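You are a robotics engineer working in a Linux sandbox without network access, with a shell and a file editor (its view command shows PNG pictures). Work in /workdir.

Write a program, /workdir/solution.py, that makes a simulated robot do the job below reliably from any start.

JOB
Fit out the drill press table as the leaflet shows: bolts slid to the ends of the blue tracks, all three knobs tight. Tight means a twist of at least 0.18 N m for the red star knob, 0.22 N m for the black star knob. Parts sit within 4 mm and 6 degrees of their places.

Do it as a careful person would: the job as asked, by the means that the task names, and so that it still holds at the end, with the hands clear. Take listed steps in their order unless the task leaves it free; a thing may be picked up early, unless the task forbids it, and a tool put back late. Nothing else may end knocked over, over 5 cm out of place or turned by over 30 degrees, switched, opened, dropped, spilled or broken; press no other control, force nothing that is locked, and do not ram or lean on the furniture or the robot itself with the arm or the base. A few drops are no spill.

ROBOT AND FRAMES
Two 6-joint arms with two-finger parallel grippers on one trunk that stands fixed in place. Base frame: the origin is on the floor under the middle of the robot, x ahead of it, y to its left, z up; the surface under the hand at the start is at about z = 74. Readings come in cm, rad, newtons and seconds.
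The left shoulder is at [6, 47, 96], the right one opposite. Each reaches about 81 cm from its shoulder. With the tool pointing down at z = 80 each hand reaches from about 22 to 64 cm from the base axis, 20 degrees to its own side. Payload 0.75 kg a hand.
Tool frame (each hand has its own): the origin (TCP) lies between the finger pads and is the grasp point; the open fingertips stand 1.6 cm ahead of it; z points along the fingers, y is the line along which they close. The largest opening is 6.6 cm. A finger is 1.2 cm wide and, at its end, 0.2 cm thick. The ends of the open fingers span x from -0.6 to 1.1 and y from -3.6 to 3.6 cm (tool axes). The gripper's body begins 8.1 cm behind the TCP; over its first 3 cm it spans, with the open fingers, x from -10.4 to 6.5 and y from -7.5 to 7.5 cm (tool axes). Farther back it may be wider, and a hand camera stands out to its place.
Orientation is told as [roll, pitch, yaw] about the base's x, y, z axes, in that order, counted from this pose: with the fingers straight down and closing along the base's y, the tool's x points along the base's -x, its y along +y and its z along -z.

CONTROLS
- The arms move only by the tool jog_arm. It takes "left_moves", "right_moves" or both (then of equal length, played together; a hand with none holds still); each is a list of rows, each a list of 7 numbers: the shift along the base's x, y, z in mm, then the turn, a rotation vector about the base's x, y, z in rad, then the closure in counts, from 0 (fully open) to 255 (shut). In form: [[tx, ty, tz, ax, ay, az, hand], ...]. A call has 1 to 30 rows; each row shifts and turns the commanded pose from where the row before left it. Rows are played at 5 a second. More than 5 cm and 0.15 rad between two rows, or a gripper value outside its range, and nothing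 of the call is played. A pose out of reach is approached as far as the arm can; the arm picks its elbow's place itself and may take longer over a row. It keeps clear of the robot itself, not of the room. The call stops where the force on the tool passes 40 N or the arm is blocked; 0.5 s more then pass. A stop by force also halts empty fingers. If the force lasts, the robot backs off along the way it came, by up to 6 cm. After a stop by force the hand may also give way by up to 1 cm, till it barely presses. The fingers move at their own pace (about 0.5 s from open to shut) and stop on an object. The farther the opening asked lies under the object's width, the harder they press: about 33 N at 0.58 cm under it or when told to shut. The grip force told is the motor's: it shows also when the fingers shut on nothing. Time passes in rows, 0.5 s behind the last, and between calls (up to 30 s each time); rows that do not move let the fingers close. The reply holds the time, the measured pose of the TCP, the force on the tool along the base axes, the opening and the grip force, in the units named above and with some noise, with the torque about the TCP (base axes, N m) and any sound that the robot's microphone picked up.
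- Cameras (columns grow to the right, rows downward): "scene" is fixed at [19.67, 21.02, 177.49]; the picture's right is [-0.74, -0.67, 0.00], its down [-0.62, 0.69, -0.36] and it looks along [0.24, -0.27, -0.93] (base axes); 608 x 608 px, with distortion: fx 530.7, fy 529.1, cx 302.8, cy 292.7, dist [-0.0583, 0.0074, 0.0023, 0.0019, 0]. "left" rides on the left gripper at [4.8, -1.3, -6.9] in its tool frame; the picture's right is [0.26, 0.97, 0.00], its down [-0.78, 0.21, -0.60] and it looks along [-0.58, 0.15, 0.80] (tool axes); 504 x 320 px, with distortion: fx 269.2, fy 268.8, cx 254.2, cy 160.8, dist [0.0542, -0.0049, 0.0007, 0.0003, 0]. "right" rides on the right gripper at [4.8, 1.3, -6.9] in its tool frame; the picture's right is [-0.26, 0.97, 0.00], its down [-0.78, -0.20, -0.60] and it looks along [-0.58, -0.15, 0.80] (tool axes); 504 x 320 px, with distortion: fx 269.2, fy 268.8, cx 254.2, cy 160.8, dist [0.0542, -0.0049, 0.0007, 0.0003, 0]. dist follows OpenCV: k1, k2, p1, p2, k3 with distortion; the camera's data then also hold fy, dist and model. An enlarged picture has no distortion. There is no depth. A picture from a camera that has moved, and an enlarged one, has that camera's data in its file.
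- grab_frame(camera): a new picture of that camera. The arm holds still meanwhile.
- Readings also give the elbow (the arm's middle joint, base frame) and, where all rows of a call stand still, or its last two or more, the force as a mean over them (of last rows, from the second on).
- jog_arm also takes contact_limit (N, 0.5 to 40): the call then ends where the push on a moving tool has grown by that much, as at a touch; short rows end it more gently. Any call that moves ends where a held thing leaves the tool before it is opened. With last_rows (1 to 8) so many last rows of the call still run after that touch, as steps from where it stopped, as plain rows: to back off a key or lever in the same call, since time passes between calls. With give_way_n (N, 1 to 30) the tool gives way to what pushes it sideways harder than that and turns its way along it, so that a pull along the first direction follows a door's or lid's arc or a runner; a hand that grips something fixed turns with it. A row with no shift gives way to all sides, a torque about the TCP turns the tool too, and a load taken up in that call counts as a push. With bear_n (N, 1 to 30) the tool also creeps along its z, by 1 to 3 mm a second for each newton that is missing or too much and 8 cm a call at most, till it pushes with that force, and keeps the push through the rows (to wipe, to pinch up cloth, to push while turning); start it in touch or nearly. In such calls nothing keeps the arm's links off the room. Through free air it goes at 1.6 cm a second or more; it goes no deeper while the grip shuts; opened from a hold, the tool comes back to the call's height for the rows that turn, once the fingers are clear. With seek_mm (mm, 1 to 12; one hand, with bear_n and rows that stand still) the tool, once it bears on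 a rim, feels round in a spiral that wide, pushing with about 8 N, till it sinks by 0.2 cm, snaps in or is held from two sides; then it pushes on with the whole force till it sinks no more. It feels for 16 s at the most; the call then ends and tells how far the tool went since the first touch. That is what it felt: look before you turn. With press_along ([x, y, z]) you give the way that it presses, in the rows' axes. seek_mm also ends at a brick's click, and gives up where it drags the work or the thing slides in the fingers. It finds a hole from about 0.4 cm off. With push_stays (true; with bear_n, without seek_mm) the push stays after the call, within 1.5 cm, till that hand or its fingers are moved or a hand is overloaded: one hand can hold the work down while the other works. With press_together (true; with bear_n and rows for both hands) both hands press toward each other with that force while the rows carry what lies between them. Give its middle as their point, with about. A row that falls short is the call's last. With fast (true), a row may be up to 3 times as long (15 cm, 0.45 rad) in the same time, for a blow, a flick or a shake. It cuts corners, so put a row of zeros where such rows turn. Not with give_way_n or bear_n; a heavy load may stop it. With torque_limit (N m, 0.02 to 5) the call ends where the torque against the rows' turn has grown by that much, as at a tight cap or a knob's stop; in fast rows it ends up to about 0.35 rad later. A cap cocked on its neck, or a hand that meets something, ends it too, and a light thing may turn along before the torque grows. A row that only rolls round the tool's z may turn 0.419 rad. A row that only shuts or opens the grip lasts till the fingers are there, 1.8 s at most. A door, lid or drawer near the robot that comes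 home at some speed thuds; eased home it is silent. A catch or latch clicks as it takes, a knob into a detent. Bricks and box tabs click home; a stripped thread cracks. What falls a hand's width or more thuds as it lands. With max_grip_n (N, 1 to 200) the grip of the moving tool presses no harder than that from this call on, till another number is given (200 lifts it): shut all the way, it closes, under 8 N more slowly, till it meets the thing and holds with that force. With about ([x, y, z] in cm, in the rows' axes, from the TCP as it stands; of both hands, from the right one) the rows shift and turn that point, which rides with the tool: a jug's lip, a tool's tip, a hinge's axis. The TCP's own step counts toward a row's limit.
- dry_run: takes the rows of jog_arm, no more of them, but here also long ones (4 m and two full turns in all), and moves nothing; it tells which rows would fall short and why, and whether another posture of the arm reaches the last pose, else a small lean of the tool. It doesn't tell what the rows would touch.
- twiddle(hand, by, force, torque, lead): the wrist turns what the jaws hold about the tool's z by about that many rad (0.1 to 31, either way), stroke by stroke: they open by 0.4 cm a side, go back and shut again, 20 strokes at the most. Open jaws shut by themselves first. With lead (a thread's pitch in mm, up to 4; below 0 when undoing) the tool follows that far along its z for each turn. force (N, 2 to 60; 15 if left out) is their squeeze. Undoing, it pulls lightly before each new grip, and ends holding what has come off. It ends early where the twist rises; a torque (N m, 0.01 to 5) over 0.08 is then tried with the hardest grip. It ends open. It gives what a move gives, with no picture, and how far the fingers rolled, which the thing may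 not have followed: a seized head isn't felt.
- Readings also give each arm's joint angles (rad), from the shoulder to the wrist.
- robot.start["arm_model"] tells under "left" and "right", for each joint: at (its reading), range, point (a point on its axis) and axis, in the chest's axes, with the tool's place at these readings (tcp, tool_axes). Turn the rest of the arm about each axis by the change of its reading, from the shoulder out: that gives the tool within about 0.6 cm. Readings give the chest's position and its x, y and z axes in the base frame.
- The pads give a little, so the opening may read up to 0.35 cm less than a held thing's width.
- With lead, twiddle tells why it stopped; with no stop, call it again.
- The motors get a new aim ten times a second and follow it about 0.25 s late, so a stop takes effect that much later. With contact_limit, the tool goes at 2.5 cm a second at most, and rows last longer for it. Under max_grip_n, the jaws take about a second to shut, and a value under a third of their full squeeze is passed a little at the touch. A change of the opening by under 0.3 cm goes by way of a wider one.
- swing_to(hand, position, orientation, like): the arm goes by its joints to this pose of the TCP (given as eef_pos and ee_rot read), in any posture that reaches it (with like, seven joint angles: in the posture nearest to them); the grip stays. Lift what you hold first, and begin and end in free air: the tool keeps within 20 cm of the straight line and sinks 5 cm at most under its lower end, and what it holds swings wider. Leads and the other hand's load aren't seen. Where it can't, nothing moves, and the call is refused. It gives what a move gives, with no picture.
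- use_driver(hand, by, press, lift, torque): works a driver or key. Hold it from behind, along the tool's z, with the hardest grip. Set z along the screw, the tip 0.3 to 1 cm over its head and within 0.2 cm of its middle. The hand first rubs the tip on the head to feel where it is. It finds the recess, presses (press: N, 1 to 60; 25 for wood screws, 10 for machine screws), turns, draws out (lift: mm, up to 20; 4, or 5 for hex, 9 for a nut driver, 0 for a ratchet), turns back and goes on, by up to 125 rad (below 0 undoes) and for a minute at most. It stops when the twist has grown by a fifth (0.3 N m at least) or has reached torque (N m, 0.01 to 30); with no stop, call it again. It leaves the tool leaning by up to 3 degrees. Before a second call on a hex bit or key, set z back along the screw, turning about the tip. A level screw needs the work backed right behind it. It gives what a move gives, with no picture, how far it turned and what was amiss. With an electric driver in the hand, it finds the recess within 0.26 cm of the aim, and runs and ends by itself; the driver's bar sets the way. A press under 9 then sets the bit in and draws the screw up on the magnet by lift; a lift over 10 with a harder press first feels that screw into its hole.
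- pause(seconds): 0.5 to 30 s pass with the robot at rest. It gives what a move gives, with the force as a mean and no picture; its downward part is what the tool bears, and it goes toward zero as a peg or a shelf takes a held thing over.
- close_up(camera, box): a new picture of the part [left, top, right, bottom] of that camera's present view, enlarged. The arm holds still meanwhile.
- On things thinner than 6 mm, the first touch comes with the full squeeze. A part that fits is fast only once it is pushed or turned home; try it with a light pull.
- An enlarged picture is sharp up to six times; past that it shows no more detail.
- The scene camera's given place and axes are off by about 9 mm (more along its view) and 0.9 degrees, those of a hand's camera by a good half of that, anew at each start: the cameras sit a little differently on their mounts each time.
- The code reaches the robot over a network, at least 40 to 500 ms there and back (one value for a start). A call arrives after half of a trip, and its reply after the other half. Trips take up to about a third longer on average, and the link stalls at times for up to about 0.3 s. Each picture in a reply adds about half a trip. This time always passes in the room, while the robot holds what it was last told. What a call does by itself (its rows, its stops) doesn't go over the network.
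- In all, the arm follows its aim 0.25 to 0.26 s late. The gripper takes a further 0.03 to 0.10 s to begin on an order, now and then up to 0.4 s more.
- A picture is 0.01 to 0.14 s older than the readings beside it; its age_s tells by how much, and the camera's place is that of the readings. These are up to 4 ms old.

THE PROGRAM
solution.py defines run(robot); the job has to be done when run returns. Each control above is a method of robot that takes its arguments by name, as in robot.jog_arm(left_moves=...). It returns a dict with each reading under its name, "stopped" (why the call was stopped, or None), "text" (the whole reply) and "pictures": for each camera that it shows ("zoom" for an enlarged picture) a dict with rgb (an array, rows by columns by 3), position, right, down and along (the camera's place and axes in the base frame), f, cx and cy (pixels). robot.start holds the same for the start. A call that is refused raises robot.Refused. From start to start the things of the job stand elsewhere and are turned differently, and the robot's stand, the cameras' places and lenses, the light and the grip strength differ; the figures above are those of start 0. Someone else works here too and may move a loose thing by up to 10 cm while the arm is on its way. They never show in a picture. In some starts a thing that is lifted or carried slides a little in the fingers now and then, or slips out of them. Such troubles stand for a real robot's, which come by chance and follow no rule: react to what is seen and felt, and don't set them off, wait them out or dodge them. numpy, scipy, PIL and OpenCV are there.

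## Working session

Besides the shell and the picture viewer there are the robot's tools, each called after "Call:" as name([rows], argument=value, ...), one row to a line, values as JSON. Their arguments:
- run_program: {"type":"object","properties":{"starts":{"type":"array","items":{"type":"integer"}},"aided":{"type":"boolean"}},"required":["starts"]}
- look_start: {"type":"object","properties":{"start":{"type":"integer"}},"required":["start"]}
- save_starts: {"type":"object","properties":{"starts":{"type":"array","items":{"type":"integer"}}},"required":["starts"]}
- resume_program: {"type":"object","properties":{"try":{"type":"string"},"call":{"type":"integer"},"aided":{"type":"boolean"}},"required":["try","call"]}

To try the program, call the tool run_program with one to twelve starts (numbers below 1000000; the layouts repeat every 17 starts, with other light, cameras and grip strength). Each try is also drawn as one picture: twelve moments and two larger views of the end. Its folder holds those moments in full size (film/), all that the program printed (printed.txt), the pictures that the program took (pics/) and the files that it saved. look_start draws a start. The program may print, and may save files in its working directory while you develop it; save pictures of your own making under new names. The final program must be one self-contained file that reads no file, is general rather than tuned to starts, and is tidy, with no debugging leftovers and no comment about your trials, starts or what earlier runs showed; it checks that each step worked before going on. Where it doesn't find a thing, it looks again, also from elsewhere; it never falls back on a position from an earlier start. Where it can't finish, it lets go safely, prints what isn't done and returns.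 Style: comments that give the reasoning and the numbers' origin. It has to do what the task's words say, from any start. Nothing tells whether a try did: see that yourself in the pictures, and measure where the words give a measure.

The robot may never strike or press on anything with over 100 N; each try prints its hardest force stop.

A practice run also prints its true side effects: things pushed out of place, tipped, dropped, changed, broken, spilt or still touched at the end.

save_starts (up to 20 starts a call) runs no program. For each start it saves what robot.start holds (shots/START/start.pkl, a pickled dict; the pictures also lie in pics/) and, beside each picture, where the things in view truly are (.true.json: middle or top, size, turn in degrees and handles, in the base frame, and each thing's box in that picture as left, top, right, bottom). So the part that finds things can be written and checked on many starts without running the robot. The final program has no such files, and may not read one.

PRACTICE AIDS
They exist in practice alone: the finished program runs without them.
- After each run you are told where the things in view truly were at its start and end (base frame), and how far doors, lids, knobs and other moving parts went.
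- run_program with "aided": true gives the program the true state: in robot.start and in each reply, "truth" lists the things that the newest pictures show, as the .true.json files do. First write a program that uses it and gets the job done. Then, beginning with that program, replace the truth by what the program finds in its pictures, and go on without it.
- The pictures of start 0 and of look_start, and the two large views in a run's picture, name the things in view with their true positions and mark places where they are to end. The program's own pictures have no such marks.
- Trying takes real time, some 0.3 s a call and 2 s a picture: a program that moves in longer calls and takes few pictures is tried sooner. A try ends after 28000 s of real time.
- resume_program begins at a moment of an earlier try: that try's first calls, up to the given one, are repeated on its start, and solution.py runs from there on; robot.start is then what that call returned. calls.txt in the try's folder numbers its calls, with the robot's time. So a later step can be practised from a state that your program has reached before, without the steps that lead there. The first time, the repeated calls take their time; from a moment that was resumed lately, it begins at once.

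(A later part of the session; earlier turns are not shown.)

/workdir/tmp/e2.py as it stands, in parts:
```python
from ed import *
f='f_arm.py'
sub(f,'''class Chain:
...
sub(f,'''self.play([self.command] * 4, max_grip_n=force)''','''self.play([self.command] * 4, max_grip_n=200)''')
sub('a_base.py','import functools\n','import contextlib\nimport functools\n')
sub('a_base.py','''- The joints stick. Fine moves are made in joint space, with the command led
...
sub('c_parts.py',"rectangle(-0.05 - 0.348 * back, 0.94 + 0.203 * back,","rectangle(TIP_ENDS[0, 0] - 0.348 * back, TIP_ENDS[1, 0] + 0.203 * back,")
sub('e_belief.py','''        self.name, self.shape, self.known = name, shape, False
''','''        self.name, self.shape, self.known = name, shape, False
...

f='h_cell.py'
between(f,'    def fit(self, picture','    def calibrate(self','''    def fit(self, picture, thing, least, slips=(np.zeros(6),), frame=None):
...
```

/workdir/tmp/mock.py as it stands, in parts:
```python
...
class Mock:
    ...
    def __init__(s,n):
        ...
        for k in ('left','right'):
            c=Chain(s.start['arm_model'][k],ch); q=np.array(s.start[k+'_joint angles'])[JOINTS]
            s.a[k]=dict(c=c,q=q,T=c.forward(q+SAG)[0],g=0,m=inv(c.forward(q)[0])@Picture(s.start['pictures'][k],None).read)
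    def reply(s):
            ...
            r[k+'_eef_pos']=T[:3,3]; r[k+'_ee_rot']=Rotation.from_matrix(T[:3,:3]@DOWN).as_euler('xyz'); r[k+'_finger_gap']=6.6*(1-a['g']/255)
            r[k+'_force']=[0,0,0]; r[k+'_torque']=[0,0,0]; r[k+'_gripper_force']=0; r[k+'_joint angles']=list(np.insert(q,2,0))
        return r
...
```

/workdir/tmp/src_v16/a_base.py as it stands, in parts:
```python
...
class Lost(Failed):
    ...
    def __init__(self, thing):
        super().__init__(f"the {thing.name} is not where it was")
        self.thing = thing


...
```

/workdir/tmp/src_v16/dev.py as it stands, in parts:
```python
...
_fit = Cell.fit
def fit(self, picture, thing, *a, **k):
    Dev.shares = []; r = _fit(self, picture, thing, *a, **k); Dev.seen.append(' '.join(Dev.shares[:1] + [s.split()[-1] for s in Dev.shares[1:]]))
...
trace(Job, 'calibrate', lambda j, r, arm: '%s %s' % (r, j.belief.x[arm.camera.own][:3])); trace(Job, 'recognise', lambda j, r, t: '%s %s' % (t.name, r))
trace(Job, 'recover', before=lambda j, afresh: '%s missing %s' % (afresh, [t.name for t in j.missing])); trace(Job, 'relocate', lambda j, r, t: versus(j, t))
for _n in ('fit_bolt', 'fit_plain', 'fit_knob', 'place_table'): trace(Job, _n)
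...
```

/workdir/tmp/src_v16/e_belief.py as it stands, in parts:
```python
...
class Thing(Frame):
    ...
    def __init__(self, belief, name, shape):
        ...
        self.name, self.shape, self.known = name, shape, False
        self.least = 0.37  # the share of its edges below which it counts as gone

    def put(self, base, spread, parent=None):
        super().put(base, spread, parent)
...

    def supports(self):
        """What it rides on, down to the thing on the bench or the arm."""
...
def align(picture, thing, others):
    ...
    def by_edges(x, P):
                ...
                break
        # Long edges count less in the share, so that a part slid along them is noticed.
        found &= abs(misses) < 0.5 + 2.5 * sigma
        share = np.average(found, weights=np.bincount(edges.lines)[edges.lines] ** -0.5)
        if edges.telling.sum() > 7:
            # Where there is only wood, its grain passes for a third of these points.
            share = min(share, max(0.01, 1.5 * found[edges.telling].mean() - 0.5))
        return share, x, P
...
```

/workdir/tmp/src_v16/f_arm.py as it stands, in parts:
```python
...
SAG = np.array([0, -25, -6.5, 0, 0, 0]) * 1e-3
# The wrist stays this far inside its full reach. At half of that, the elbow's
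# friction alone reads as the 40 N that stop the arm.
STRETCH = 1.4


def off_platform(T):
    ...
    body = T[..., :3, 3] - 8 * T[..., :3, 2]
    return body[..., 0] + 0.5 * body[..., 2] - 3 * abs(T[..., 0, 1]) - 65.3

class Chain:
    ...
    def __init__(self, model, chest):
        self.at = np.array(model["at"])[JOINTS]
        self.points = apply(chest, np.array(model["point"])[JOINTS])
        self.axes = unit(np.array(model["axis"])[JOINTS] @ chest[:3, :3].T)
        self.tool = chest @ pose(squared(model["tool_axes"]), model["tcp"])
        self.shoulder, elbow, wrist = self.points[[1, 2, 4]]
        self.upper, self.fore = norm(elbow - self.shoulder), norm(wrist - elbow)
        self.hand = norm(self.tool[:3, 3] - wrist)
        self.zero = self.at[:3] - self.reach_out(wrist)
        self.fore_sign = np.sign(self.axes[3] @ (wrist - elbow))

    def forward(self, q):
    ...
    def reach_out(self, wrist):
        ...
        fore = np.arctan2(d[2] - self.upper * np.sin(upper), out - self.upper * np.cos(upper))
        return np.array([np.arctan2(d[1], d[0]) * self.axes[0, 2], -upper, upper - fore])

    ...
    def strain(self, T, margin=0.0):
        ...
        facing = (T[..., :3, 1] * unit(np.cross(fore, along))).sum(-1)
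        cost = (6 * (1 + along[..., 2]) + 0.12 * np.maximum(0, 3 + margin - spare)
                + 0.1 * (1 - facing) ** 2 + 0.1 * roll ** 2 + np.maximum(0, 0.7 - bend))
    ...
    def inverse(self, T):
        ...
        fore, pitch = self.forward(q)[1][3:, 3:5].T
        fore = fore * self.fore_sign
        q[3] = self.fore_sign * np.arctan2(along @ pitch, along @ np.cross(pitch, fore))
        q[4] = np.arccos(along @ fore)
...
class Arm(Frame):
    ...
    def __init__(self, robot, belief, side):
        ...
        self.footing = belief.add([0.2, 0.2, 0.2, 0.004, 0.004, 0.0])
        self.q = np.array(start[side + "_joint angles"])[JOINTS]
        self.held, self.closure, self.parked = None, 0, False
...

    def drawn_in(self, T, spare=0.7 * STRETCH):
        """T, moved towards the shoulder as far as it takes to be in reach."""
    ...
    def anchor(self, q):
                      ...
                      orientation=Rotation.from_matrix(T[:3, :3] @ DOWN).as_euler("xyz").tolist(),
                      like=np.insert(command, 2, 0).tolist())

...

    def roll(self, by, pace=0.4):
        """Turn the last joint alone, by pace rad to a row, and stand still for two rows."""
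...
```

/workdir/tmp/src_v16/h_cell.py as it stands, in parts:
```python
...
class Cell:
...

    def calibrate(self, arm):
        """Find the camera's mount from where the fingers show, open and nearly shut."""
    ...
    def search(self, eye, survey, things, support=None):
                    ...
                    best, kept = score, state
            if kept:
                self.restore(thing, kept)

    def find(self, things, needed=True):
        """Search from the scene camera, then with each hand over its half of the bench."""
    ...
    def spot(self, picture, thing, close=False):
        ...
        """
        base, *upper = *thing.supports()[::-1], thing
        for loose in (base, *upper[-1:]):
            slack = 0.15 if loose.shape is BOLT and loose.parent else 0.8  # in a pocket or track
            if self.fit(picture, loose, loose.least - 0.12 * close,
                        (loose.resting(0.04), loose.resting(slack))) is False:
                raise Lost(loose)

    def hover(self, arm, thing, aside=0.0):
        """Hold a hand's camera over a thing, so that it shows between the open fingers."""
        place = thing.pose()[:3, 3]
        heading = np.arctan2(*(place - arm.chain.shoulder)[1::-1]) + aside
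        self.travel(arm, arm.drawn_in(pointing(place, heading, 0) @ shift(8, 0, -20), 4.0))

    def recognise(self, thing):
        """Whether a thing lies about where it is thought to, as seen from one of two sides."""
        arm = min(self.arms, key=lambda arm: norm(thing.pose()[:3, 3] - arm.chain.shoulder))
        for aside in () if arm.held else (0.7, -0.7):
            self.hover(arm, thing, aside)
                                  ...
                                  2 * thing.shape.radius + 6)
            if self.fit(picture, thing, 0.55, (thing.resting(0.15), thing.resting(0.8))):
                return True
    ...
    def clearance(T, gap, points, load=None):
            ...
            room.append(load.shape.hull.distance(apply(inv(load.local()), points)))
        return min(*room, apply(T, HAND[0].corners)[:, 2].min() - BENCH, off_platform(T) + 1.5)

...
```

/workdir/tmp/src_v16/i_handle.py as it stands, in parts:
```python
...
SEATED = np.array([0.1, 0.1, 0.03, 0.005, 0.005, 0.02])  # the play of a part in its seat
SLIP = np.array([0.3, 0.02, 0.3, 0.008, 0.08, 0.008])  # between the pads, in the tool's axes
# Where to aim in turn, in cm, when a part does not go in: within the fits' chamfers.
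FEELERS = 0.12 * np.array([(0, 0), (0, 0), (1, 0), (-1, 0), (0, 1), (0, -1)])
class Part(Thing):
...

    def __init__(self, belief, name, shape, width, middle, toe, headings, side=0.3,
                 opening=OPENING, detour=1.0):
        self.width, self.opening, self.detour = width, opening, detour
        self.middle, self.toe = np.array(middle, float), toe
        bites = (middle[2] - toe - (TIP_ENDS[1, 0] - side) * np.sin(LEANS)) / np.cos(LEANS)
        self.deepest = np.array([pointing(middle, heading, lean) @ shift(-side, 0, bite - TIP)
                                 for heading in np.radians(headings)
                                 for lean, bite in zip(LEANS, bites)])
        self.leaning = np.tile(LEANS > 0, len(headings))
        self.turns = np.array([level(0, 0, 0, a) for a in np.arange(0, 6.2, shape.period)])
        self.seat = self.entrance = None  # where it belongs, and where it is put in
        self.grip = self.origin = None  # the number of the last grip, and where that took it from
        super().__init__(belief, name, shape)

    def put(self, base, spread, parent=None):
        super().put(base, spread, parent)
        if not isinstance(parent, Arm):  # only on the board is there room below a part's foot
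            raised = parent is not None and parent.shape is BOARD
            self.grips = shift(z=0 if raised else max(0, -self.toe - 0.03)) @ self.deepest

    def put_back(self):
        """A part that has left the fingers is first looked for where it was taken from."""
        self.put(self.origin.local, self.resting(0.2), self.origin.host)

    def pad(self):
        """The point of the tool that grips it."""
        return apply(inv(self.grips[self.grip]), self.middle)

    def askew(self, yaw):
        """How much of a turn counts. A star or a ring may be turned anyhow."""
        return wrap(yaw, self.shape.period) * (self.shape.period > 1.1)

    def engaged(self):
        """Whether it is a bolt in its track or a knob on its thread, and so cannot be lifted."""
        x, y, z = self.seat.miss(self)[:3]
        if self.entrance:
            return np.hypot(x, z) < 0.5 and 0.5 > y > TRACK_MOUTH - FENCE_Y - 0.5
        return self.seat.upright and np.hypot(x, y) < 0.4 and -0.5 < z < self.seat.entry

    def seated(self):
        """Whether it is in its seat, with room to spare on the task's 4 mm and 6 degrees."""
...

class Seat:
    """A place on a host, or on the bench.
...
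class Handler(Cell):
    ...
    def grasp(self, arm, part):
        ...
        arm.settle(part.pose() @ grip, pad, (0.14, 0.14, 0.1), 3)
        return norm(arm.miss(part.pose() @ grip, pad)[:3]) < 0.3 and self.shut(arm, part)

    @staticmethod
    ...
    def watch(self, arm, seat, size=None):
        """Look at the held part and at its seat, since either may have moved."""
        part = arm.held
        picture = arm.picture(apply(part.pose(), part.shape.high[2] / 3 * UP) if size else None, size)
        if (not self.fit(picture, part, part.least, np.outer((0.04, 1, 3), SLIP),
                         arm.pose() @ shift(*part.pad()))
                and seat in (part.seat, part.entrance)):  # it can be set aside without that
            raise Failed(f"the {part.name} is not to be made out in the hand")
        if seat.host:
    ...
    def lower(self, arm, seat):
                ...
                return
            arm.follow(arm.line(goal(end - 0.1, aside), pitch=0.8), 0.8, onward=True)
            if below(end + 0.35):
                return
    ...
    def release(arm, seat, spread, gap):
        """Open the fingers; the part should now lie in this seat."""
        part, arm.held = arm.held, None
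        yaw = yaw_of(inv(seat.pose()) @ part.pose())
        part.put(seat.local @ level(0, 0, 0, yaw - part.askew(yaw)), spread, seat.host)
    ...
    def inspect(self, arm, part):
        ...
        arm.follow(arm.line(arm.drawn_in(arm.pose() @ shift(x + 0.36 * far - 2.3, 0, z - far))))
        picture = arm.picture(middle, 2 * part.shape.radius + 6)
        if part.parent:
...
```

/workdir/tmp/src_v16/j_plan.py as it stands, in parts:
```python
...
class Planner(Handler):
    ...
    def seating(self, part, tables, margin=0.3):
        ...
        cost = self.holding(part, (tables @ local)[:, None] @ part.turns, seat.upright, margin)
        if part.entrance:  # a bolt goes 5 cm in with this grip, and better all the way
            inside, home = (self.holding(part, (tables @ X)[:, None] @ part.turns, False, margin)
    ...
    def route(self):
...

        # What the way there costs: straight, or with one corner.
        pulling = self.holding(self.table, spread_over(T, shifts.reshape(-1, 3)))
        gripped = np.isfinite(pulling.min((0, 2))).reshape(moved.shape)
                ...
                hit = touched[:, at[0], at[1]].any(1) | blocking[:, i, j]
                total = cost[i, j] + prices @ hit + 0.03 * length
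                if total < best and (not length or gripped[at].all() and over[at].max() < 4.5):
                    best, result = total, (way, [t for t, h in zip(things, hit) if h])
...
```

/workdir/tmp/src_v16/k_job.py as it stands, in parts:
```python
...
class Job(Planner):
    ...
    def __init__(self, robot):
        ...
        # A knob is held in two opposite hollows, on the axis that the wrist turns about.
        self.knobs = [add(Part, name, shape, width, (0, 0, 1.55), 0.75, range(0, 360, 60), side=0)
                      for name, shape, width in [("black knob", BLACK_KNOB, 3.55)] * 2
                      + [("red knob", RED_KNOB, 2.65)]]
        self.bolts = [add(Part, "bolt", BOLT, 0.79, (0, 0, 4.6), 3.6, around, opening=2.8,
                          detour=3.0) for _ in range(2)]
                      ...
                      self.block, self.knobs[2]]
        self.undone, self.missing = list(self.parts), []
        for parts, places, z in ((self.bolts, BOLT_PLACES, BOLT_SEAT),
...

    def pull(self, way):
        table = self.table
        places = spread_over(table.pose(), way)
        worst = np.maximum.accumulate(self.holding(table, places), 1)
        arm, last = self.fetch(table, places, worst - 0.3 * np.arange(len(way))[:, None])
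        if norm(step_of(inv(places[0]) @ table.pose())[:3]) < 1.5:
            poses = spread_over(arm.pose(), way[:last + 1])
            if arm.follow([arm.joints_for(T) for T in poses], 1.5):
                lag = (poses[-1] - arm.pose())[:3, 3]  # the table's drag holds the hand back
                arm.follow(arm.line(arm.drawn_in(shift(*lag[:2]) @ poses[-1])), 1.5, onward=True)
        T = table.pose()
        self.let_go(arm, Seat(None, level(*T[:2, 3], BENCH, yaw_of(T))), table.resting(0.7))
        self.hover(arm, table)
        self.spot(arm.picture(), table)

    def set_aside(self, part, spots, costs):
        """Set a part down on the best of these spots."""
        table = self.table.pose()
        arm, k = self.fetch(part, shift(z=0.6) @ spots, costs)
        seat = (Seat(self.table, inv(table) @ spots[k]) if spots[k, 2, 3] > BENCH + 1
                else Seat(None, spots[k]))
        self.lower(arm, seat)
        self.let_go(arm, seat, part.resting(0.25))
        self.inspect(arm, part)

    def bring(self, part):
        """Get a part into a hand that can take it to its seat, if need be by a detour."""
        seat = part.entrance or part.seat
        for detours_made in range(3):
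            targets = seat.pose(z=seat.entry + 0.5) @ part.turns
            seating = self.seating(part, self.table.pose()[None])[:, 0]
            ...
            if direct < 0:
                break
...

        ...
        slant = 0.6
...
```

```bash
cd /workdir/tmp; pkill -f cases.py; ls cases | grep ^016 | cut -d_ -f2,4,5 | sort | uniq -c | awk '{printf "%s:%s ",$2,$1}' | cut -c1-1500; du -sh cases; df -h /workdir | tail -1
```

```text
23_grasp_black.pkl:4 23_grasp_bolt.pkl:6 23_grasp_fence.pkl:2 23_grasp_hardw.pkl:8 23_grasp_inser.pkl:4 23_grasp_table.pkl:6 23_grasp_washe.pkl:4 23_inspect_black.pkl:1 23_inspect_bolt.pkl:3 23_inspect_fence.pkl:1 23_inspect_inser.pkl:2 23_inspect_table.pkl:8 23_inspect_washe.pkl:2 23_regrip_black.pkl:1 23_regrip_table.pkl:1 23_watch_black.pkl:6 23_watch_bolt.pkl:22 23_watch_fence.pkl:4 23_watch_inser.pkl:6 23_watch_table.pkl:32 23_watch_washe.pkl:6 25_grasp_black.pkl:16 25_grasp_bolt.pkl:10 25_grasp_fence.pkl:4 25_grasp_hardw.pkl:8 25_grasp_inser.pkl:2 25_grasp_table.pkl:20 25_grasp_washe.pkl:6 25_inspect_black.pkl:2 25_inspect_bolt.pkl:5 25_inspect_fence.pkl:2 25_inspect_inser.pkl:1 25_inspect_table.pkl:11 25_inspect_washe.pkl:3 25_regrip_black.pkl:81 25_regrip_table.pkl:82 25_watch_black.pkl:9 25_watch_bolt.pkl:63 25_watch_fence.pkl:7 25_watch_inser.pkl:3 25_watch_table.pkl:70 25_watch_washe.pkl:10 28_grasp_bolt.pkl:4 28_grasp_fence.pkl:4 28_grasp_hardw.pkl:5 28_grasp_inser.pkl:4 28_grasp_table.pkl:4 28_grasp_washe.pkl:18 28_inspect_bolt.pkl:1 28_inspect_fence.pkl:2 28_inspect_inser.pkl:2 28_inspect_table.pkl:4 28_watch_bolt.pkl:6 28_watch_fence.pkl:7 28_watch_inser.pkl:6 28_watch_table.pkl:13 30_grasp_redk.pkl:2 30_grasp_table.pkl:1 30_inspect_redk.pkl:1 30_watch_redk.pkl:3 3_grasp_bolt.pkl:16 3_grasp_fence.pkl:1 3_grasp_hardw.pkl:2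 3_grasp_table.pkl:4 3_inspect_bolt.pkl:1 3_inspect_table.pkl:1 3_watch_bolt.pkl:3 3_watch_table.pkl:3 4_grasp_black.pkl:13 4_grasp_bolt.pkl:1
678M	cases
/dev/vda        252G  3.4G   78G   5% /
```

```bash
cd /workdir; PYTHONPATH=tmp python3 - <<'E'
from ed import *
# ---- A: joint signs
sub('f_arm.py','''        self.at = np.array(model["at"])[JOINTS]
        self.points = apply(chest, np.array(model["point"])[JOINTS])
        self.axes = unit(np.array(model["axis"])[JOINTS] @ chest[:3, :3].T)
        self.tool = chest @ pose(squared(model["tool_axes"]), model["tcp"])
        self.shoulder, elbow, wrist = self.points[[1, 2, 4]]
''','''        self.points = apply(chest, np.array(model["point"])[JOINTS])
        self.tool = chest @ pose(squared(model["tool_axes"]), model["tcp"])
        self.shoulder, elbow, wrist = self.points[[1, 2, 4]]
        # The arms mirror each other. Counting some joints backwards makes them alike.
        axes = unit(np.array(model["axis"])[JOINTS] @ chest[:3, :3].T)
        self.signs = np.sign([axes[0, 2], 1, 1, axes[3] @ (wrist - elbow),
                              1, axes[5] @ self.tool[:3, 2]])
        self.axes, self.at = self.signs[:, None] * axes, self.signs * np.array(model["at"])[JOINTS]
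''')
sub('f_arm.py','''        self.fore_sign = np.sign(self.axes[3] @ (wrist - elbow))
''','')
sub('f_arm.py','np.arctan2(d[1], d[0]) * self.axes[0, 2]','np.arctan2(d[1], d[0])')
sub('f_arm.py','''        fore = fore * self.fore_sign
        q[3] = self.fore_sign * np.arctan2''','''        q[3] = np.arctan2''')
sub('f_arm.py','self.q = np.array(start[side + "_joint angles"])[JOINTS]','self.q = self.chain.signs * np.array(start[side + "_joint angles"])[JOINTS]')
sub('f_arm.py','like=np.insert(command, 2, 0).tolist())','like=np.insert(self.chain.signs * command, 2, 0).tolist())')
# ---- B: reach
sub('f_arm.py','''# The wrist stays this far inside its full reach. At half of that, the elbow's
# friction alone reads as the 40 N that stop the arm.
STRETCH = 1.4
''','''# The wrist stays this far inside its full reach. Closer to it, the elbow's
# friction alone can read as the 40 N that stop the arm.
STRETCH = 2.0
''')
sub('f_arm.py','0.12 * np.maximum(0, 3 + margin - spare)','0.12 * np.maximum(0, 4.5 + margin - spare)')
sub('f_arm.py','def drawn_in(self, T, spare=0.7 * STRETCH):','def drawn_in(self, T, spare=STRETCH):')
sub('f_arm.py','''    def roll(self, by, pace=0.4):''','''    def proceed(self, T, pitch=0.8):
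        """Go on to T from the last goal, not from where the arm lags, so no joint turns back."""
        return self.follow(self.line(T, self.pose(q=self.goal), pitch), pitch, onward=True)

    def roll(self, by, pace=0.4):''')
E
sed -i "s/q=np.array(s.start\[k+'_joint angles'\])\[JOINTS\]/q=c.signs*np.array(s.start[k+'_joint angles'])[JOINTS]/; s/list(np.insert(q,2,0))/list(np.insert(a['c'].signs*q,2,0))/" tmp/mock.py; grep -n "signs" tmp/mock.py | cut -c1-80; grep -n "margin\|-0\.4)" src/*.py | grep -v "^src/exp" | cut -c1-150
```

```text
13:            c=Chain(s.start['arm_model'][k],ch); q=c.signs*np.array(s.start[k
22:            r[k+'_force']=[0,0,0]; r[k+'_torque']=[0,0,0]; r[k+'_gripper_forc
src/d_edges.py:38:        """Mark the pixels that these things hide, and a margin for their models' errors."""
src/f_arm.py:62:    def strain(self, T, margin=0.0):
src/f_arm.py:75:        cost = (6 * (1 + along[..., 2]) + 0.12 * np.maximum(0, 4.5 + margin - spare)
src/f_arm.py:78:        return np.where((spare > STRETCH + margin) & (off_platform(T) > margin) & (far > 20)
src/f_arm.py:80:                        & (facing > 0.03 * margin - 0.965), cost, np.inf)
src/i_handle.py:94:    def holding(self, part, places, upright=False, margin=0.3):
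src/i_handle.py:97:        cost = np.array([arm.chain.strain(poses, margin) for arm in self.arms])
src/i_handle.py:187:        costs = arm.chain.strain(poses, -0.4)
src/j_plan.py:24:    def seating(self, part, tables, margin=0.3):
src/j_plan.py:28:        cost = self.holding(part, (tables @ local)[:, None] @ part.turns, seat.upright, margin)
src/j_plan.py:30:            inside, home = (self.holding(part, (tables @ X)[:, None] @ part.turns, False, margin)
src/j_plan.py:36:    def effort(self, part, tables, margin=0.3):
src/j_plan.py:38:        seating = self.seating(part, tables, margin).min(2)
src/j_plan.py:74:        holding = self.holding(part, spots, margin=1.0)
src/j_plan.py:105:            for fresh, margin in ((possible & moved, 1.2), (possible & ~moved, 0.4)):
src/j_plan.py:106:                cost[fresh] += np.minimum(*self.effort(part, spread_over(T, shifts[fresh]), margin))
src/k_job.py:181:        poses = poses[:max(1, np.cumprod(np.isfinite(arm.chain.strain(poses, -0.4))).sum())]
```

```bash
cd /workdir; PYTHONPATH=tmp python3 - <<'E'
from ed import *
sub('f_arm.py','- 3 * abs(T[..., 0, 1]) - 65.3','- 3 * abs(T[..., 0, 1]) - 64.9')
sub('f_arm.py','0.03 * margin - 0.965','0.03 * margin - 0.977')
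sub('f_arm.py','4.5 + margin - spare','4.3 + margin - spare')
sub('h_cell.py','off_platform(T) + 1.5','off_platform(T) + 1.1')
sub('i_handle.py','upright=False, margin=0.3','upright=False, margin=0.7')
sub('i_handle.py','strain(poses, -0.4)','strain(poses)')
sub('k_job.py','strain(poses, -0.4)','strain(poses)')
sub('j_plan.py','def seating(self, part, tables, margin=0.3)','def seating(self, part, tables, margin=0.7)')
sub('j_plan.py','def effort(self, part, tables, margin=0.3)','def effort(self, part, tables, margin)')
sub('j_plan.py','margin=1.0','margin=1.4')
sub('j_plan.py','((possible & moved, 1.2), (possible & ~moved, 0.4))','((possible & moved, 1.6), (possible & ~moved, 0.8))')
E
./build.sh dev; cat > tmp/held.py <<'E'
"""held.py stride pats: held parts; shares for each slip hypothesis, as is and after a simulated slide"""
from case import *
from multiprocessing import Pool
def one(f):
    job,pic,thing,a,k=case(f)
    if thing.parent not in job.arms or len(a)<3: return None
    B=job.belief; x,P=B.x.copy(),B.P.copy(); base=thing.base; arm=thing.parent; out=[]
    g=np.random.default_rng(sum(map(ord,f))); ref=None
    for d in (0,g.uniform(.3,.7)):
        thing.base=S.shift(*(arm.pose(x)[2,:3]*d))@base; R=[]
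        for m in (0.04,1,3):
            B.x,B.P=x.copy(),P.copy(); thing.loosen(m*S.SLIP,a[2]); sh,x1,_=S._align(pic,thing,job.scenery()); T=thing.local(x1)
            if ref is None: ref=T
            e=S.step_of(S.inv(ref)@T); R.append((sh or 0,S.norm(e[:3]),np.degrees(S.norm(e[3:5]))))
        out.append(R)
    return os.path.basename(f),thing.name,np.array(out)
if __name__=='__main__':
    R=[r for r in Pool(2).map(one,files(*sys.argv[2:])[::int(sys.argv[1])],2) if r]; pickle.dump(R,open('held.pkl','wb'))
    for n in sorted({r[1] for r in R}):
        A=np.array([r[2] for r in R if r[1]==n]); print(n,len(A),'still',np.percentile(A[:,0,0,0],[0,10,25,50]),'slid',np.percentile(A[:,1,0,0],[50,75,90,100]))
        for stop in (.75,.68):
            o=''
            for c in (0,1):
                E=[]
                for a in A[:,c]:
                    least,best=.37,None
                    for h in a:
                        if h[0]>=least: best,least=h,h[0]+.12
                        least=max(least,.55)
                        if best is not None and best[0]>stop: break
                    E.append(9 if best is None else best[1]+best[2]/50)
                E=np.array(E); o+=' | none %d >.15: %d >.3: %d'%((E==9).sum(),((E>.15)&(E<9)).sum(),((E>.3)&(E<9)).sum())
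            print('   stop',stop,o)
E
cd tmp; rm cases/016_25_*regrip* cases/016_28_*grasp_washe*; export OMP_NUM_THREADS=1; time timeout 500 python3 held.py 1 '016_2[38]*watch_bolt' '016_3_*watch_bolt' '016_25_01[0-9]*watch_bolt' '012*watch_bolt'
```

```text
bolt 102 still [0.3  0.73 0.79 0.85] slid [0.53 0.71 0.81 0.92]
   stop 0.75  | none 0 >.15: 7 >.3: 5 | none 0 >.15: 63 >.3: 43
   stop 0.68  | none 0 >.15: 4 >.3: 3 | none 0 >.15: 67 >.3: 47
real	5m21.366s
user	9m24.647s
sys	0m30.659s
```

```bash
cd /workdir; PYTHONPATH=tmp python3 - <<'E'
from ed import *
sub('d_edges.py','''        # Long edges count less in the share, so that a part slid along them is noticed.
        found &= abs(misses) < 0.5 + 2.5 * sigma
        share = np.average(found, weights=np.bincount(edges.lines)[edges.lines] ** -0.5)
''','''        # Long edges count less in the share, so that a part slid along them is noticed.
        # Steel beside the fingers hardly counts: it mirrors them and shows no edge.
        found &= abs(misses) < 0.5 + 2.5 * sigma
        share = np.average(found, weights=np.bincount(edges.lines)[edges.lines] ** -0.5
                           * np.where(edges.stray > 1.2, 0.1, 1))
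''')
E
./build.sh dev; cat > tmp/held.py <<'E'
"""held.py stride pats: held parts; shares for each slip hypothesis, as is and after a simulated slide"""
from case import *
from multiprocessing import Pool
H=[0.04*S.SLIP,np.array([.02,.01,.45,.004,.01,.004]),S.SLIP]
def one(f):
    job,pic,thing,a,k=case(f)
    if thing.parent not in job.arms or len(a)<3: return None
    B=job.belief; x,P=B.x.copy(),B.P.copy(); base=thing.base; arm=thing.parent; out=[]
    y=a[2][:3,1]; fr=S.level(*a[2][:3,3],np.arctan2(y[1],y[0])-np.pi/2)
    g=np.random.default_rng(sum(map(ord,f))); ref=None
    for d in (0,g.uniform(.3,.7)):
        thing.base=S.shift(*(arm.pose(x)[2,:3]*d))@base; R=[]
        for m in H:
            B.x,B.P=x.copy(),P.copy(); thing.loosen(m,fr); sh,x1,_=S._align(pic,thing,job.scenery()); T=thing.local(x1)
            if ref is None: ref=T
            e=S.step_of(S.inv(ref)@T); R.append((sh or 0,S.norm(e[:3]),np.degrees(S.norm(e[3:5]))))
        out.append(R)
    return os.path.basename(f),thing.name,np.array(out),np.sqrt(np.diag(P)[thing.own][:2].sum())
if __name__=='__main__':
    R=[r for r in Pool(2).map(one,files(*sys.argv[2:])[::int(sys.argv[1])],2) if r]; pickle.dump(R,open('held.pkl','wb'))
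    for r in R: print(r[0][:-4].replace('_watch',''),'%.2f'%r[3],' | '.join(' '.join('%.2f/%.2f'%tuple(h[:2]) for h in c) for c in r[2]))
E
cd tmp; export OMP_NUM_THREADS=1; time timeout 500 python3 held.py 2 '016_2[38]*watch_bolt' '016_3_*watch_bolt' '016_25_01[0-5]*watch_bolt' '012*watch_bolt'
```

```text
012_17_0053_bolt 0.16 0.87/0.00 0.83/0.59 0.91/0.13 | 0.89/0.31 0.80/0.09 0.87/0.14
012_17_0067_bolt 0.02 0.94/0.00 0.93/0.03 0.89/0.33 | 0.40/0.57 0.94/0.03 0.98/0.05
012_17_0092_bolt 0.02 0.84/0.00 0.95/0.04 0.91/0.13 | 0.52/0.43 0.93/0.03 0.86/0.46
012_17_0132_bolt 0.16 0.90/0.00 0.88/0.01 0.81/0.18 | 0.85/0.24 0.85/0.20 0.87/0.21
012_17_0147_bolt 0.01 0.93/0.00 0.92/0.00 0.91/0.01 | 0.42/0.46 0.87/0.15 0.88/0.12
012_18_0064_bolt 0.02 0.79/0.00 0.83/0.05 0.85/0.09 | 0.38/0.58 0.84/0.04 0.93/0.05
012_18_0097_bolt 0.17 0.76/0.00 0.77/0.12 0.78/0.06 | 0.74/0.34 0.74/0.34 0.77/0.56
012_18_0115_bolt 0.02 0.77/0.00 0.77/0.03 0.82/0.19 | 0.38/0.47 0.81/0.03 0.95/0.63
012_19_0068_bolt 0.02 0.90/0.00 0.90/0.02 0.83/0.32 | 0.46/0.49 0.88/0.02 0.87/0.34
012_19_0119_bolt 0.16 0.92/0.00 0.90/0.01 0.92/0.00 | 0.81/0.35 0.82/0.28 0.80/0.26
012_19_0133_bolt 0.01 0.94/0.00 0.89/0.00 0.92/0.02 | 0.34/0.61 0.80/0.24 0.96/0.02
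012_22_0093_bolt 0.16 0.91/0.00 0.90/0.04 0.90/0.04 | 0.90/0.08 0.90/0.04 0.90/0.05
012_22_0107_bolt 0.01 0.94/0.00 0.93/0.00 0.90/0.02 | 0.33/0.64 0.93/0.00 0.87/0.22
012_22_0137_bolt 0.02 0.92/0.00 0.92/0.03 0.91/0.04 | 0.48/0.39 0.92/0.06 0.91/0.10
012_26_0055_bolt 0.16 0.87/0.00 0.86/0.00 0.87/0.01 | 0.75/0.31 0.91/0.05 0.92/0.24
012_26_0067_bolt 0.01 0.89/0.00 0.89/0.00 0.91/0.03 | 0.32/0.57 0.91/0.01 0.91/0.03
012_26_0091_bolt 0.01 0.84/0.00 0.84/0.01 0.85/0.01 | 0.72/0.26 0.84/0.00 0.84/0.00
012_26_0100_bolt 0.01 0.85/0.00 0.84/0.03 0.84/0.03 | 0.44/0.49 0.84/0.01 0.83/0.02
012_26_0110_bolt 0.01 0.85/0.00 0.85/0.02 0.86/0.03 | 0.74/0.31 0.87/0.01 0.87/0.02
012_26_0119_bolt 0.01 0.85/0.00 0.83/0.01 0.84/0.02 | 0.47/0.59 0.84/0.00 0.85/0.01
012_26_0128_bolt 0.01 0.85/0.00 0.84/0.02 0.85/0.01 | 0.44/0.59 0.85/0.01 0.84/0.02
012_3_0167_bolt 0.02 0.86/0.00 0.90/0.00 0.83/0.04 | 0.62/0.58 0.80/0.08 0.82/0.36
012_3_0299_bolt 0.16 0.85/0.00 0.84/0.19 0.89/0.11 | 0.74/0.39 0.90/0.09 0.94/0.15
012_3_0312_bolt 0.01 0.89/0.00 0.92/0.03 0.92/0.02 | 0.52/0.36 0.87/0.02 0.89/0.03
012_41_0322_bolt 0.01 0.91/0.00 0.92/0.01 0.91/0.02 | 0.49/0.52 0.81/0.14 0.85/0.32
012_41_0386_bolt 0.16 0.61/0.00 0.81/0.03 0.81/0.13 | 0.82/0.33 0.82/0.07 0.84/0.02
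012_41_0397_bolt 0.01 0.90/0.00 0.89/0.02 0.81/0.08 | 0.38/0.47 0.91/0.02 0.87/0.03
012_4_0080_bolt 0.16 0.80/0.00 0.85/0.35 0.85/0.34 | 0.84/0.10 0.81/0.03 0.83/0.04
012_4_0097_bolt 0.02 0.84/0.00 0.94/0.31 0.98/0.26 | 0.41/0.48 0.61/0.20 0.84/0.04
012_4_0171_bolt 0.02 0.57/0.00 0.69/0.22 0.71/0.53 | 0.57/0.26 0.73/0.22 0.70/0.56
012_4_0188_bolt 0.05 0.71/0.00 0.70/0.71 0.72/0.60 | 0.21/0.70 0.58/0.49 0.75/0.13
016_23_0157_bolt 0.02 0.93/0.00 0.96/0.02 0.93/0.22 | 0.44/0.47 0.96/0.07 0.95/0.10
016_23_0182_bolt 0.16 0.82/0.00 0.82/0.06 0.82/0.06 | 0.86/0.21 0.79/0.09 0.83/0.15
016_23_0187_bolt 0.01 0.98/0.00 0.98/0.03 0.98/0.05 | 0.75/0.25 0.98/0.03 0.80/0.06
016_23_0213_bolt 0.01 0.73/0.00 0.75/0.01 0.74/0.01 | 0.38/0.46 0.76/0.01 0.76/0.02
016_23_0219_bolt 0.01 0.78/0.00 0.78/0.01 0.80/0.03 | 0.36/0.58 0.84/0.01 0.83/0.02
016_23_0226_bolt 0.02 0.85/0.00 0.86/0.02 0.91/0.02 | 0.44/0.59 0.90/0.03 0.88/0.01
016_25_0102_bolt 0.02 0.92/0.00 0.94/0.01 0.93/0.07 | 0.42/0.54 0.95/0.16 0.96/0.05
016_25_0127_bolt 0.02 0.81/0.00 0.92/0.26 0.83/0.21 | 0.62/0.55 0.87/0.01 0.80/0.21
016_25_0153_bolt 0.16 0.87/0.00 0.86/0.12 0.91/0.06 | 0.92/0.30 0.95/0.00 0.96/0.24
016_25_0158_bolt 0.01 0.88/0.00 0.90/0.02 0.89/0.02 | 0.53/0.35 0.89/0.01 0.85/0.30
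016_28_0121_bolt 0.02 0.87/0.00 0.85/0.02 0.82/0.30 | 0.45/0.38 0.84/0.04 0.80/0.35
016_28_0145_bolt 0.16 0.74/0.00 0.74/0.21 0.81/0.38 | 0.72/0.29 0.72/0.05 0.71/0.17
016_28_0151_bolt 0.01 0.75/0.00 0.77/0.02 0.82/0.18 | 0.46/0.54 0.81/0.02 0.66/0.17
016_3_0096_bolt 0.02 0.86/0.00 0.85/0.01 0.86/0.00 | 0.39/0.70 0.87/0.02 0.87/0.01Traceback (most recent call last):
  File "<stdin>", line 2, in <module>
  File "/workdir/tmp/ed.py", line 2, in sub
    s=open('/workdir/src/'+f).read(); assert a in s,(f,a[:70]); open('/workdir/src/'+f,'w').write(s.replace(a,b,1))
                                             ^^^^^^
AssertionError: ('d_edges.py', '        # Long edges count less in the share, so that a part slid alon')

real	2m17.713s
user	4m1.533s
sys	0m13.211s
```

```bash
cd /workdir; PYTHONPATH=tmp python3 - <<'E'
from ed import *
# ---- things: doubt, and how they may have moved
sub('e_belief.py','''        self.least = 0.37  # the share of its edges below which it counts as gone
''','''        self.least = 0.37  # the share of its edges below which it counts as gone
        self.doubted = False  # it was let go of or missed, and has not been seen since
''')
sub('e_belief.py','''    def supports(self):''','''    def moves(self):
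        """The spreads of its pose if it has stayed put, and if it has been nudged."""
        return self.resting(0.04), self.resting(0.8)

    def supports(self):''')
sub('a_base.py','''        self.thing = thing
''','''        thing.doubted = True
''')
between('h_cell.py','    def fit(self, picture','    def calibrate','''    def fit(self, picture, thing, least, slips=(np.zeros(6),), frame=None, moved=0.68):
        """Take in how a thing shows, if at least this share of its edges is found.

        It may have slipped, by the spreads given in rising order. A wrong pose can
        find more than half of the edges. So a slip is only tried while the fit is
        poor, and must reach the share moved and clearly beat the smaller slips.
        Returns whether it was found, or None if the picture does not cover its place.
        """
        belief, best, after = self.belief, 0, None
        before = belief.x, belief.P
        for number, slip in enumerate(slips):
            belief.P = before[1].copy()
            thing.loosen(slip, frame)
            share, *state = align(picture, thing, self.scenery())
            if share is None and not number:
                belief.P = before[1]
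                return None
            if (share or 0) >= (max(moved, best + 0.12) if number else least):
                best, after, thing.doubted = share, state, False
            if best > 0.78 - 0.06 * number:
                break
        belief.x, belief.P = after or before
        return bool(after)

''')
between('h_cell.py','        base, *upper = *thing.supports()[::-1], thing\n        for loose','    def hover','''        base, *upper = *thing.supports()[::-1], thing
        for loose in (base, *upper[-1:]):
            if self.fit(picture, loose, loose.least - 0.12 * close, loose.moves()) is False:
                raise Lost(loose)

''')
sub('h_cell.py','''            if self.fit(picture, thing, 0.55, (thing.resting(0.15), thing.resting(0.8))):''','''            if self.fit(picture, thing, 0.55, (thing.resting(0.15), thing.moves()[1])):''')
sub('h_cell.py','''            if kept:
                self.restore(thing, kept)
''','''            if kept:
                self.restore(thing, kept)
                thing.doubted = False
''')
# ---- parts
sub('i_handle.py','''SLIP = np.array([0.3, 0.02, 0.3, 0.008, 0.08, 0.008])  # between the pads, in the tool's axes
''','''# What a held part may have done between the pads, along and about level axes with y
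# through the pads: nothing, slid straight down, shifted and swung, and that by far.
SLIP = np.array([0.3, 0.02, 0.3, 0.008, 0.08, 0.008])
SLIPS = 0.04 * SLIP, np.array([0.02, 0.01, 0.45, 0.004, 0.01, 0.004]), SLIP, 3 * SLIP
''')
between('i_handle.py','    def __init__(self, belief, name, shape, width','class Seat:','''    def __init__(self, belief, name, shape, width, middle, toe, headings, side=0.3,
                 opening=OPENING, detour=1.0):
        self.width, self.opening, self.detour = width, opening, detour
        bites = (middle[2] - toe - (TIP_ENDS[1, 0] - side) * np.sin(LEANS)) / np.cos(LEANS)
        self.usual = np.array(middle), toe, np.array(
            [pointing(middle, heading, lean) @ shift(-side, 0, bite - TIP)
             for heading in np.radians(headings) for lean, bite in zip(LEANS, bites)])
        self.leaning = np.tile(LEANS > 0, len(headings))
        self.turns = np.array([level(0, 0, 0, a) for a in np.arange(0, 6.2, shape.period)])
        self.seat = self.entrance = None  # where it belongs, and where it is put in
        self.grip = self.origin = None  # the number of the last grip, and where that took it from
        super().__init__(belief, name, shape)

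    def put(self, base, spread, parent=None):
        super().put(base, spread, parent)
        if not isinstance(parent, Arm):
            (middle, toe, grips), up = self.usual, self.higher()
            self.middle, self.toe, self.grips = middle + up * UP, toe + up, shift(z=up) @ grips

    def on_board(self):
        return isinstance(self.parent, Thing) and self.parent.shape is BOARD

    def higher(self):
        """How much higher than usual it is gripped here. Only the board leaves room below."""
        return 0 if self.on_board() else max(0, -self.usual[1] - 0.03)

    def put_back(self):
        """A part that has left the fingers is first looked for where it was taken from."""
        self.put(self.origin.local, self.resting(0.2), self.origin.host)

    def pad(self):
        """The point of the tool that grips it."""
        return apply(inv(self.grips[self.grip]), self.middle)

    def askew(self, yaw):
        """How much of a turn counts. A star or a ring may be turned anyhow."""
        return wrap(yaw, self.shape.period) * (self.shape.period > 1.1)

    def engaged(self):
        """Whether it is caught in its seat, and so cannot be lifted."""
        return False

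    def seated(self):
        """Whether it is in its seat, with room to spare on the task's 4 mm and 6 degrees."""
        miss = self.seat.miss(self)
        return norm(miss[:3]) < 0.3 and norm(miss[3:]) < 0.08


class Knob(Part):
    def engaged(self):
        x, y, z = self.seat.miss(self)[:3]
        return np.hypot(x, y) < 0.4 and -0.5 < z < self.seat.entry


class Bolt(Part):
    def engaged(self):
        if not self.seat:
            return False
        x, y, z = self.seat.miss(self)[:3]
        return np.hypot(x, z) < 0.5 and 0.5 > y > TRACK_MOUTH - FENCE_Y - 0.5

    def seated(self):
        """The track sets its turn, and the fence will stand it upright."""
        miss = self.seat.miss(self)
        return norm(miss[:3]) < 0.3 and miss[1] > -0.17

    def higher(self):
        """Pushed along the track by its top, it would tip and jam."""
        return -1.8 * self.engaged()

    def moves(self):
        """Its pocket holds it, and in the track it can only slide."""
        still, nudged = super().moves()
        return still, (self.resting(0.15) if self.on_board() else
                       self.resting(0.05) + (0, 3, 0, 0, 0, 0) if self.engaged() else nudged)


''')
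sub('i_handle.py','''        return norm(arm.miss(part.pose() @ grip, pad)[:3]) < 0.3 and self.shut(arm, part)
''','''        if norm(arm.miss(part.pose() @ grip, pad)[:3]) > 0.3 or not self.shut(arm, part):
            return False
        # How it sits in the fingers is measured before the lift, so that a slip will show.
        self.fit(arm.picture(apply(part.pose(), part.middle), 2 * part.shape.radius + 4), part, 0.55)
        return True
''')
between('i_handle.py','        if (not self.fit(picture, part, part.least, np.outer','            raise Failed(f"the {part.name} is not to be made','''        pads = level(*apply(arm.pose(), part.pad()), np.arctan2(*arm.pose()[:2, 1] * (-1, 1)))
        if (not self.fit(picture, part, part.least, SLIPS, pads, moved=0.55)
                and seat in (part.seat, part.entrance)):  # it can be set aside without that
''')
sub('i_handle.py','''            arm.follow(arm.line(goal(end - 0.1, aside), pitch=0.8), 0.8, onward=True)
''','''            arm.proceed(goal(end - 0.1, aside))
''')
sub('i_handle.py','''        part, arm.held = arm.held, None
        yaw =''','''        part, arm.held, part.doubted = arm.held, None, True
        yaw =''')
sub('i_handle.py','part, arm.held, part.doubted = arm.held, None, True','part = arm.held\n        arm.held, part.doubted = None, True')
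between('i_handle.py','        picture = arm.picture(middle, 2 * part.shape.radius + 6)',None,'''        if part.parent:  # only a wide picture tells whether the table has been pushed along
            self.table.loosen(self.table.resting(0.2))
            self.spot(arm.picture(), self.table)
        picture = arm.picture(middle, 2 * part.shape.radius + 6)
        self.fit(picture, self.table, 0.55)
        if not self.fit(picture, part, 0.5, np.outer((0, 1), [0.4, 0.4, 0.4, 0.1, 0.1, 0.1]),
                        moved=0.6):
            raise Lost(part)
''')
# ---- planning
between('j_plan.py','        if part.entrance:  # a bolt goes 5 cm','    def effort','''        if part.entrance:  # a bolt comes from 1.5 cm before it, and goes 3.5 cm in with this grip
            before, inside, home = (
                self.holding(part, (tables @ X)[:, None] @ part.turns, False, margin)
                for X in (local @ shift(y=-1.5), local @ shift(y=3.5), part.seat.on_table()))
            cost = np.maximum(before, inside) + 0.5 * home.min((0, 2, 3), keepdims=True)
        return cost

''')
sub('j_plan.py','''                total = cost[i, j] + prices @ hit + 0.03 * length
                if total < best and (not length or gripped[at].all() and over[at].max() < 4.5):''','''                total = cost[i, j] + prices @ hit + 0.03 * length + 0.5 * (~gripped[at]).sum()
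                if total < best and (not length or gripped[i, j] and over[at].max() < 4.5):''')
sub('j_plan.py','''        # What the way there costs: straight, or with one corner.
''','''        # What the way there costs: straight, or with one corner, and best with the table gripped.
''')
# ---- job
sub('k_job.py','add(Part, name, shape, width, (0, 0, 1.55)','add(Knob, name, shape, width, (0, 0, 1.55)')
sub('k_job.py','add(Part, "bolt"','add(Bolt, "bolt"')
sub('k_job.py','self.undone, self.missing = list(self.parts), []','self.undone = list(self.parts)')
between('k_job.py','    def pull(self, way):','    def set_aside','''    def pull(self, way):
        """Slide the table along its way, as far as one hand reaches."""
        table = self.table
        places = spread_over(table.pose(), way)
        worst = np.maximum.accumulate(self.holding(table, places), 1)
        if np.isinf(worst[:, :3].min((0, 2))).any():
            return self.hook(way[:7][-1])
        arm, last = self.fetch(table, places, worst - 0.3 * np.arange(len(way))[:, None])
        if norm(step_of(inv(places[0]) @ table.pose())[:3]) < 1.5:
            poses = spread_over(arm.pose(), way[:last + 1])
            if arm.follow([arm.joints_for(T) for T in poses], 1.5):
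                lag = (poses[-1] - arm.pose())[:3, 3]  # the table's drag holds the hand back
                arm.proceed(shift(*lag[:2]) @ poses[-1], 1.5)
        T = table.pose()
        self.let_go(arm, Seat(None, level(*T[:2, 3], BENCH, yaw_of(T))), table.resting(0.7))
        self.hover(arm, table)
        self.spot(arm.picture(), table)

    def hook(self, by):
        """Drag the table with shut fingers in its pocket, when its front strip is out of reach."""
        table = self.table
        arm = self.nearest(table)
        self.hover(arm, table)
        self.spot(arm.picture(), table)
        place = apply(table.pose(), (0, POCKET_Y, POCKET_FLOOR + 0.3))
        poses = np.array([pointing(place, arm.bearing(place), lean) @ shift(*-TIP_ENDS.mean(0))
                          for lean in LEANS])
        strain = arm.chain.strain(poses)
        if np.isinf(strain.min()):
            raise Failed("the table is out of reach")
        T = poses[strain.argmin()]
        arm.grip(0)
        self.travel(arm, shift(z=3) @ T)
        arm.settle(T, TIP * UP, 0.2)
        table.put(shift(*by) @ table.pose(), table.resting(1.5))
        arm.proceed(shift(*by + 2.3 * unit(by)) @ T, 1.5)  # the fingers start 2.3 cm from the wall
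        arm.relax()
        arm.follow(arm.line(shift(z=4) @ arm.pose()), 1.5)
        arm.grip(OPENING)
        self.relocate(table)

''')
between('k_job.py','        slant = 0.6\n','    def fit_plain','''        slant, foot = 0.6, bolt.local()[:3, 3]
        back = UP - slant * self.table.pose()[:3, 1]
        for landing in (0.68, 0.68, 0.55, 0.85, 0.68):  # the nose is at the mouth at 0.3
            arm.settle(goal(landing - 1.3 * slant, 1.2), foot, 0.1, back=back)
            self.watch(arm, seat, 8)
            depth = -0.4  # the floor is at -0.1; the rest presses on it with 2 N
            arm.glide(goal(landing, -0.1), foot, -0.1 - depth, back)
            for _ in range(2):
                if seat.miss(bolt)[2] > 0.05:  # the arm lags, or the head lies on the lips
                    depth -= min(seat.miss(bolt)[2] + 0.1, 0.35)
                    arm.proceed(goal(landing + 0.2, depth), 0.3)
            if abs(seat.miss(bolt)[2] + 0.1) < 0.25:
                arm.proceed(goal(1.9, depth), 0.5)
                inside = goal(3.5, depth)
                self.watch(arm, seat, 8)
                if seat.miss(bolt)[1] > 1.0 and seat.miss(bolt)[2] < 0.3:  # on the lips: 0.7
                    return self.slide(arm, inside)
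            arm.follow(arm.line(arm.drawn_in(goal(-0.5, seat.miss(bolt)[2]))), 1.0)
        raise Failed("the bolt does not go into its track")

    def slide(self, arm, T):
        """Slide the held bolt along its track till the hand is at T, and let it stand there."""
        bolt = arm.held
        arm.proceed(T)
        short = min(bolt.seat.miss(bolt)[1], 0)
        self.let_go(arm, Seat(self.table, bolt.seat.local @ shift(y=short)),
                    SEATED * (0.5, 3, 1, 3, 3, 3))
        self.inspect(arm, bolt)

    def fit_bolt(self, bolt):
        if not bolt.engaged():
            self.feed(bolt)
        for _ in range(4):
            if not bolt.engaged() or bolt.seated():
                return
            along = self.table.pose()[:3, 1]
            way = np.outer(np.linspace(0, -bolt.seat.miss(bolt)[1], 8), along)
            worst = np.maximum.accumulate(self.holding(bolt, spread_over(bolt.pose(), way)), 1)
            arm, last = self.fetch(bolt, spread_over(bolt.pose(), way),
                                   worst - 0.5 * np.arange(8)[:, None])
            # Aiming 0.6 cm too far presses it home with 3 N, less than slides the table.
            left = (0.6 - bolt.seat.miss(bolt)[1]) * last / 7
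            self.slide(arm, shift(*left * along + 0.08 * UP) @ arm.pose())

''')
between('k_job.py','    def relocate(self, thing):','    def do(self)','''    def relocate(self, thing):
        """Find a thing again: where it was thought to be, in its seat, or anywhere."""
        before, places = thing.pose(), [Seat(thing.parent, thing.local())]
        if self.recognise(thing):
            if norm((thing.pose() - before)[:3, 3]) < 0.7:
                thing.least -= 0.08  # it was there all along, and may merely show badly
            return
        if thing.parent:  # what it lies on may have been taken for being where it is not
            self.find(thing.supports()[-1:])
        if isinstance(thing, Part) and thing.origin and thing.seat:
            places.append(thing.seat)
        for place in places[not thing.parent:]:
            thing.put(place.local, thing.resting(0.15), place.host)
            if self.recognise(thing):
                return
        thing.put(places[0].local, thing.resting(0.15), places[0].host)
        self.find([thing])
        if norm((thing.pose() - before)[:3, 3]) < 0.7:
            thing.least -= 0.08

    def recover(self):
        """Let go of what cannot be lifted, and find again whatever is in doubt."""
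        self.free_hands()
        for thing in self.things:
            if thing.doubted and thing.parent not in self.arms:
                self.relocate(thing)

    def free_hands(self):
        for arm in self.arms:
            part = arm.held
            if not part:
                arm.grip(OPENING)
            elif part is self.table or part.engaged():
                host = part.seat and part.seat.host
                self.let_go(arm, Seat(host, inv(host.pose()) @ part.pose() if host
                                      else part.pose()), part.resting(0.3))

    def set_all_aside(self):
        for arm in self.arms:
            if arm.held:
                self.set_aside(arm.held, *self.detours(arm.held, np.zeros((1, 3))))

    def attempt(self, step, *details):
        """Do a step, with up to seven more tries. Every third one begins with a new grip."""
        for failures in range(8):
            try:
                if failures:
                    self.recover()
                if failures in (3, 6):
                    self.set_all_aside()
                return step(*details)
            except Failed as trouble:
                if failures == 7:
                    raise
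                print(f"Trying again: {trouble}.")

''')
sub('k_job.py','''        self.missing = []
        with contextlib.suppress(Failed, self.robot.Refused):
            self.recover(afresh=True)
''','''        with contextlib.suppress(Failed, self.robot.Refused):
            self.free_hands()
            self.set_all_aside()
''')
sub('k_job.py','''[0.3, 0.3, 0.3, 0.05, 0.05, 0.2])):''','''[0.3, 0.3, 0.3, 0.05, 0.05, 0.2]),
                        moved=0.55):''')
sub('h_cell.py','''        place = thing.pose()[:3, 3]
        heading = np.arctan2(*(place - arm.chain.shoulder)[1::-1]) + aside
        self.travel(arm, arm.drawn_in(pointing(place, heading, 0) @ shift(8, 0, -20), 4.0))
''','''        place = thing.pose()[:3, 3]
        T = pointing(place, arm.bearing(place) + aside, 0) @ shift(8, 0, -20)
        self.travel(arm, arm.drawn_in(T, 2 * STRETCH))

    def nearest(self, thing):
        return min(self.arms, key=lambda arm: norm(thing.pose()[:3, 3] - arm.chain.shoulder))
''')
sub('h_cell.py','''        arm = min(self.arms, key=lambda arm: norm(thing.pose()[:3, 3] - arm.chain.shoulder))
        for aside''','''        arm = self.nearest(thing)
        for aside''')
sub('f_arm.py','''    def drawn_in(self''','''    def bearing(self, place):
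        return np.arctan2(*(place - self.chain.shoulder)[1::-1])

    def drawn_in(self''')
sub('dev.py','''trace(Job, 'recover', before=lambda j, afresh: '%s missing %s' % (afresh, [t.name for t in j.missing]));''','''trace(Job, 'recover', before=lambda j: 'doubted %s' % [t.name for t in j.things if t.doubted]); trace(Job, 'hook', lambda j, r, by: errs(j));''')
E
grep -n "known = False" -B3 -A16 src/h_cell.py | sed -n 1,40p
```

```text
133-            return all(thing.known for thing in things)
134-
135-        for thing in things:
136:            thing.known = False
137-        for arm in self.arms:
138-            self.park(arm)
139-        if scan(self) or not needed:
140-            return
141-        for (out, swing), arm in itertools.product(
142-                ((30, 0.9), (46, 0.8), (30, 0.2), (46, 0.3), (42, -0.2)), self.arms):
143-            heading = -swing * np.sign(arm.chain.shoulder[1])
144-            place = apply(level(*arm.chain.shoulder[:2], BENCH + 24, heading), (out, 0, 0))
145-            self.travel(arm, pointing(place, heading, -0.15))
146-            if scan(arm):
147-                return
148-        raise Failed(f"the {next(t.name for t in things if not t.known)} is not to be seen")
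149-
150-    def spot(self, picture, thing, close=False):
151-        """Fit a thing and what it lies on, and notice if one of them has been moved.
152-
```

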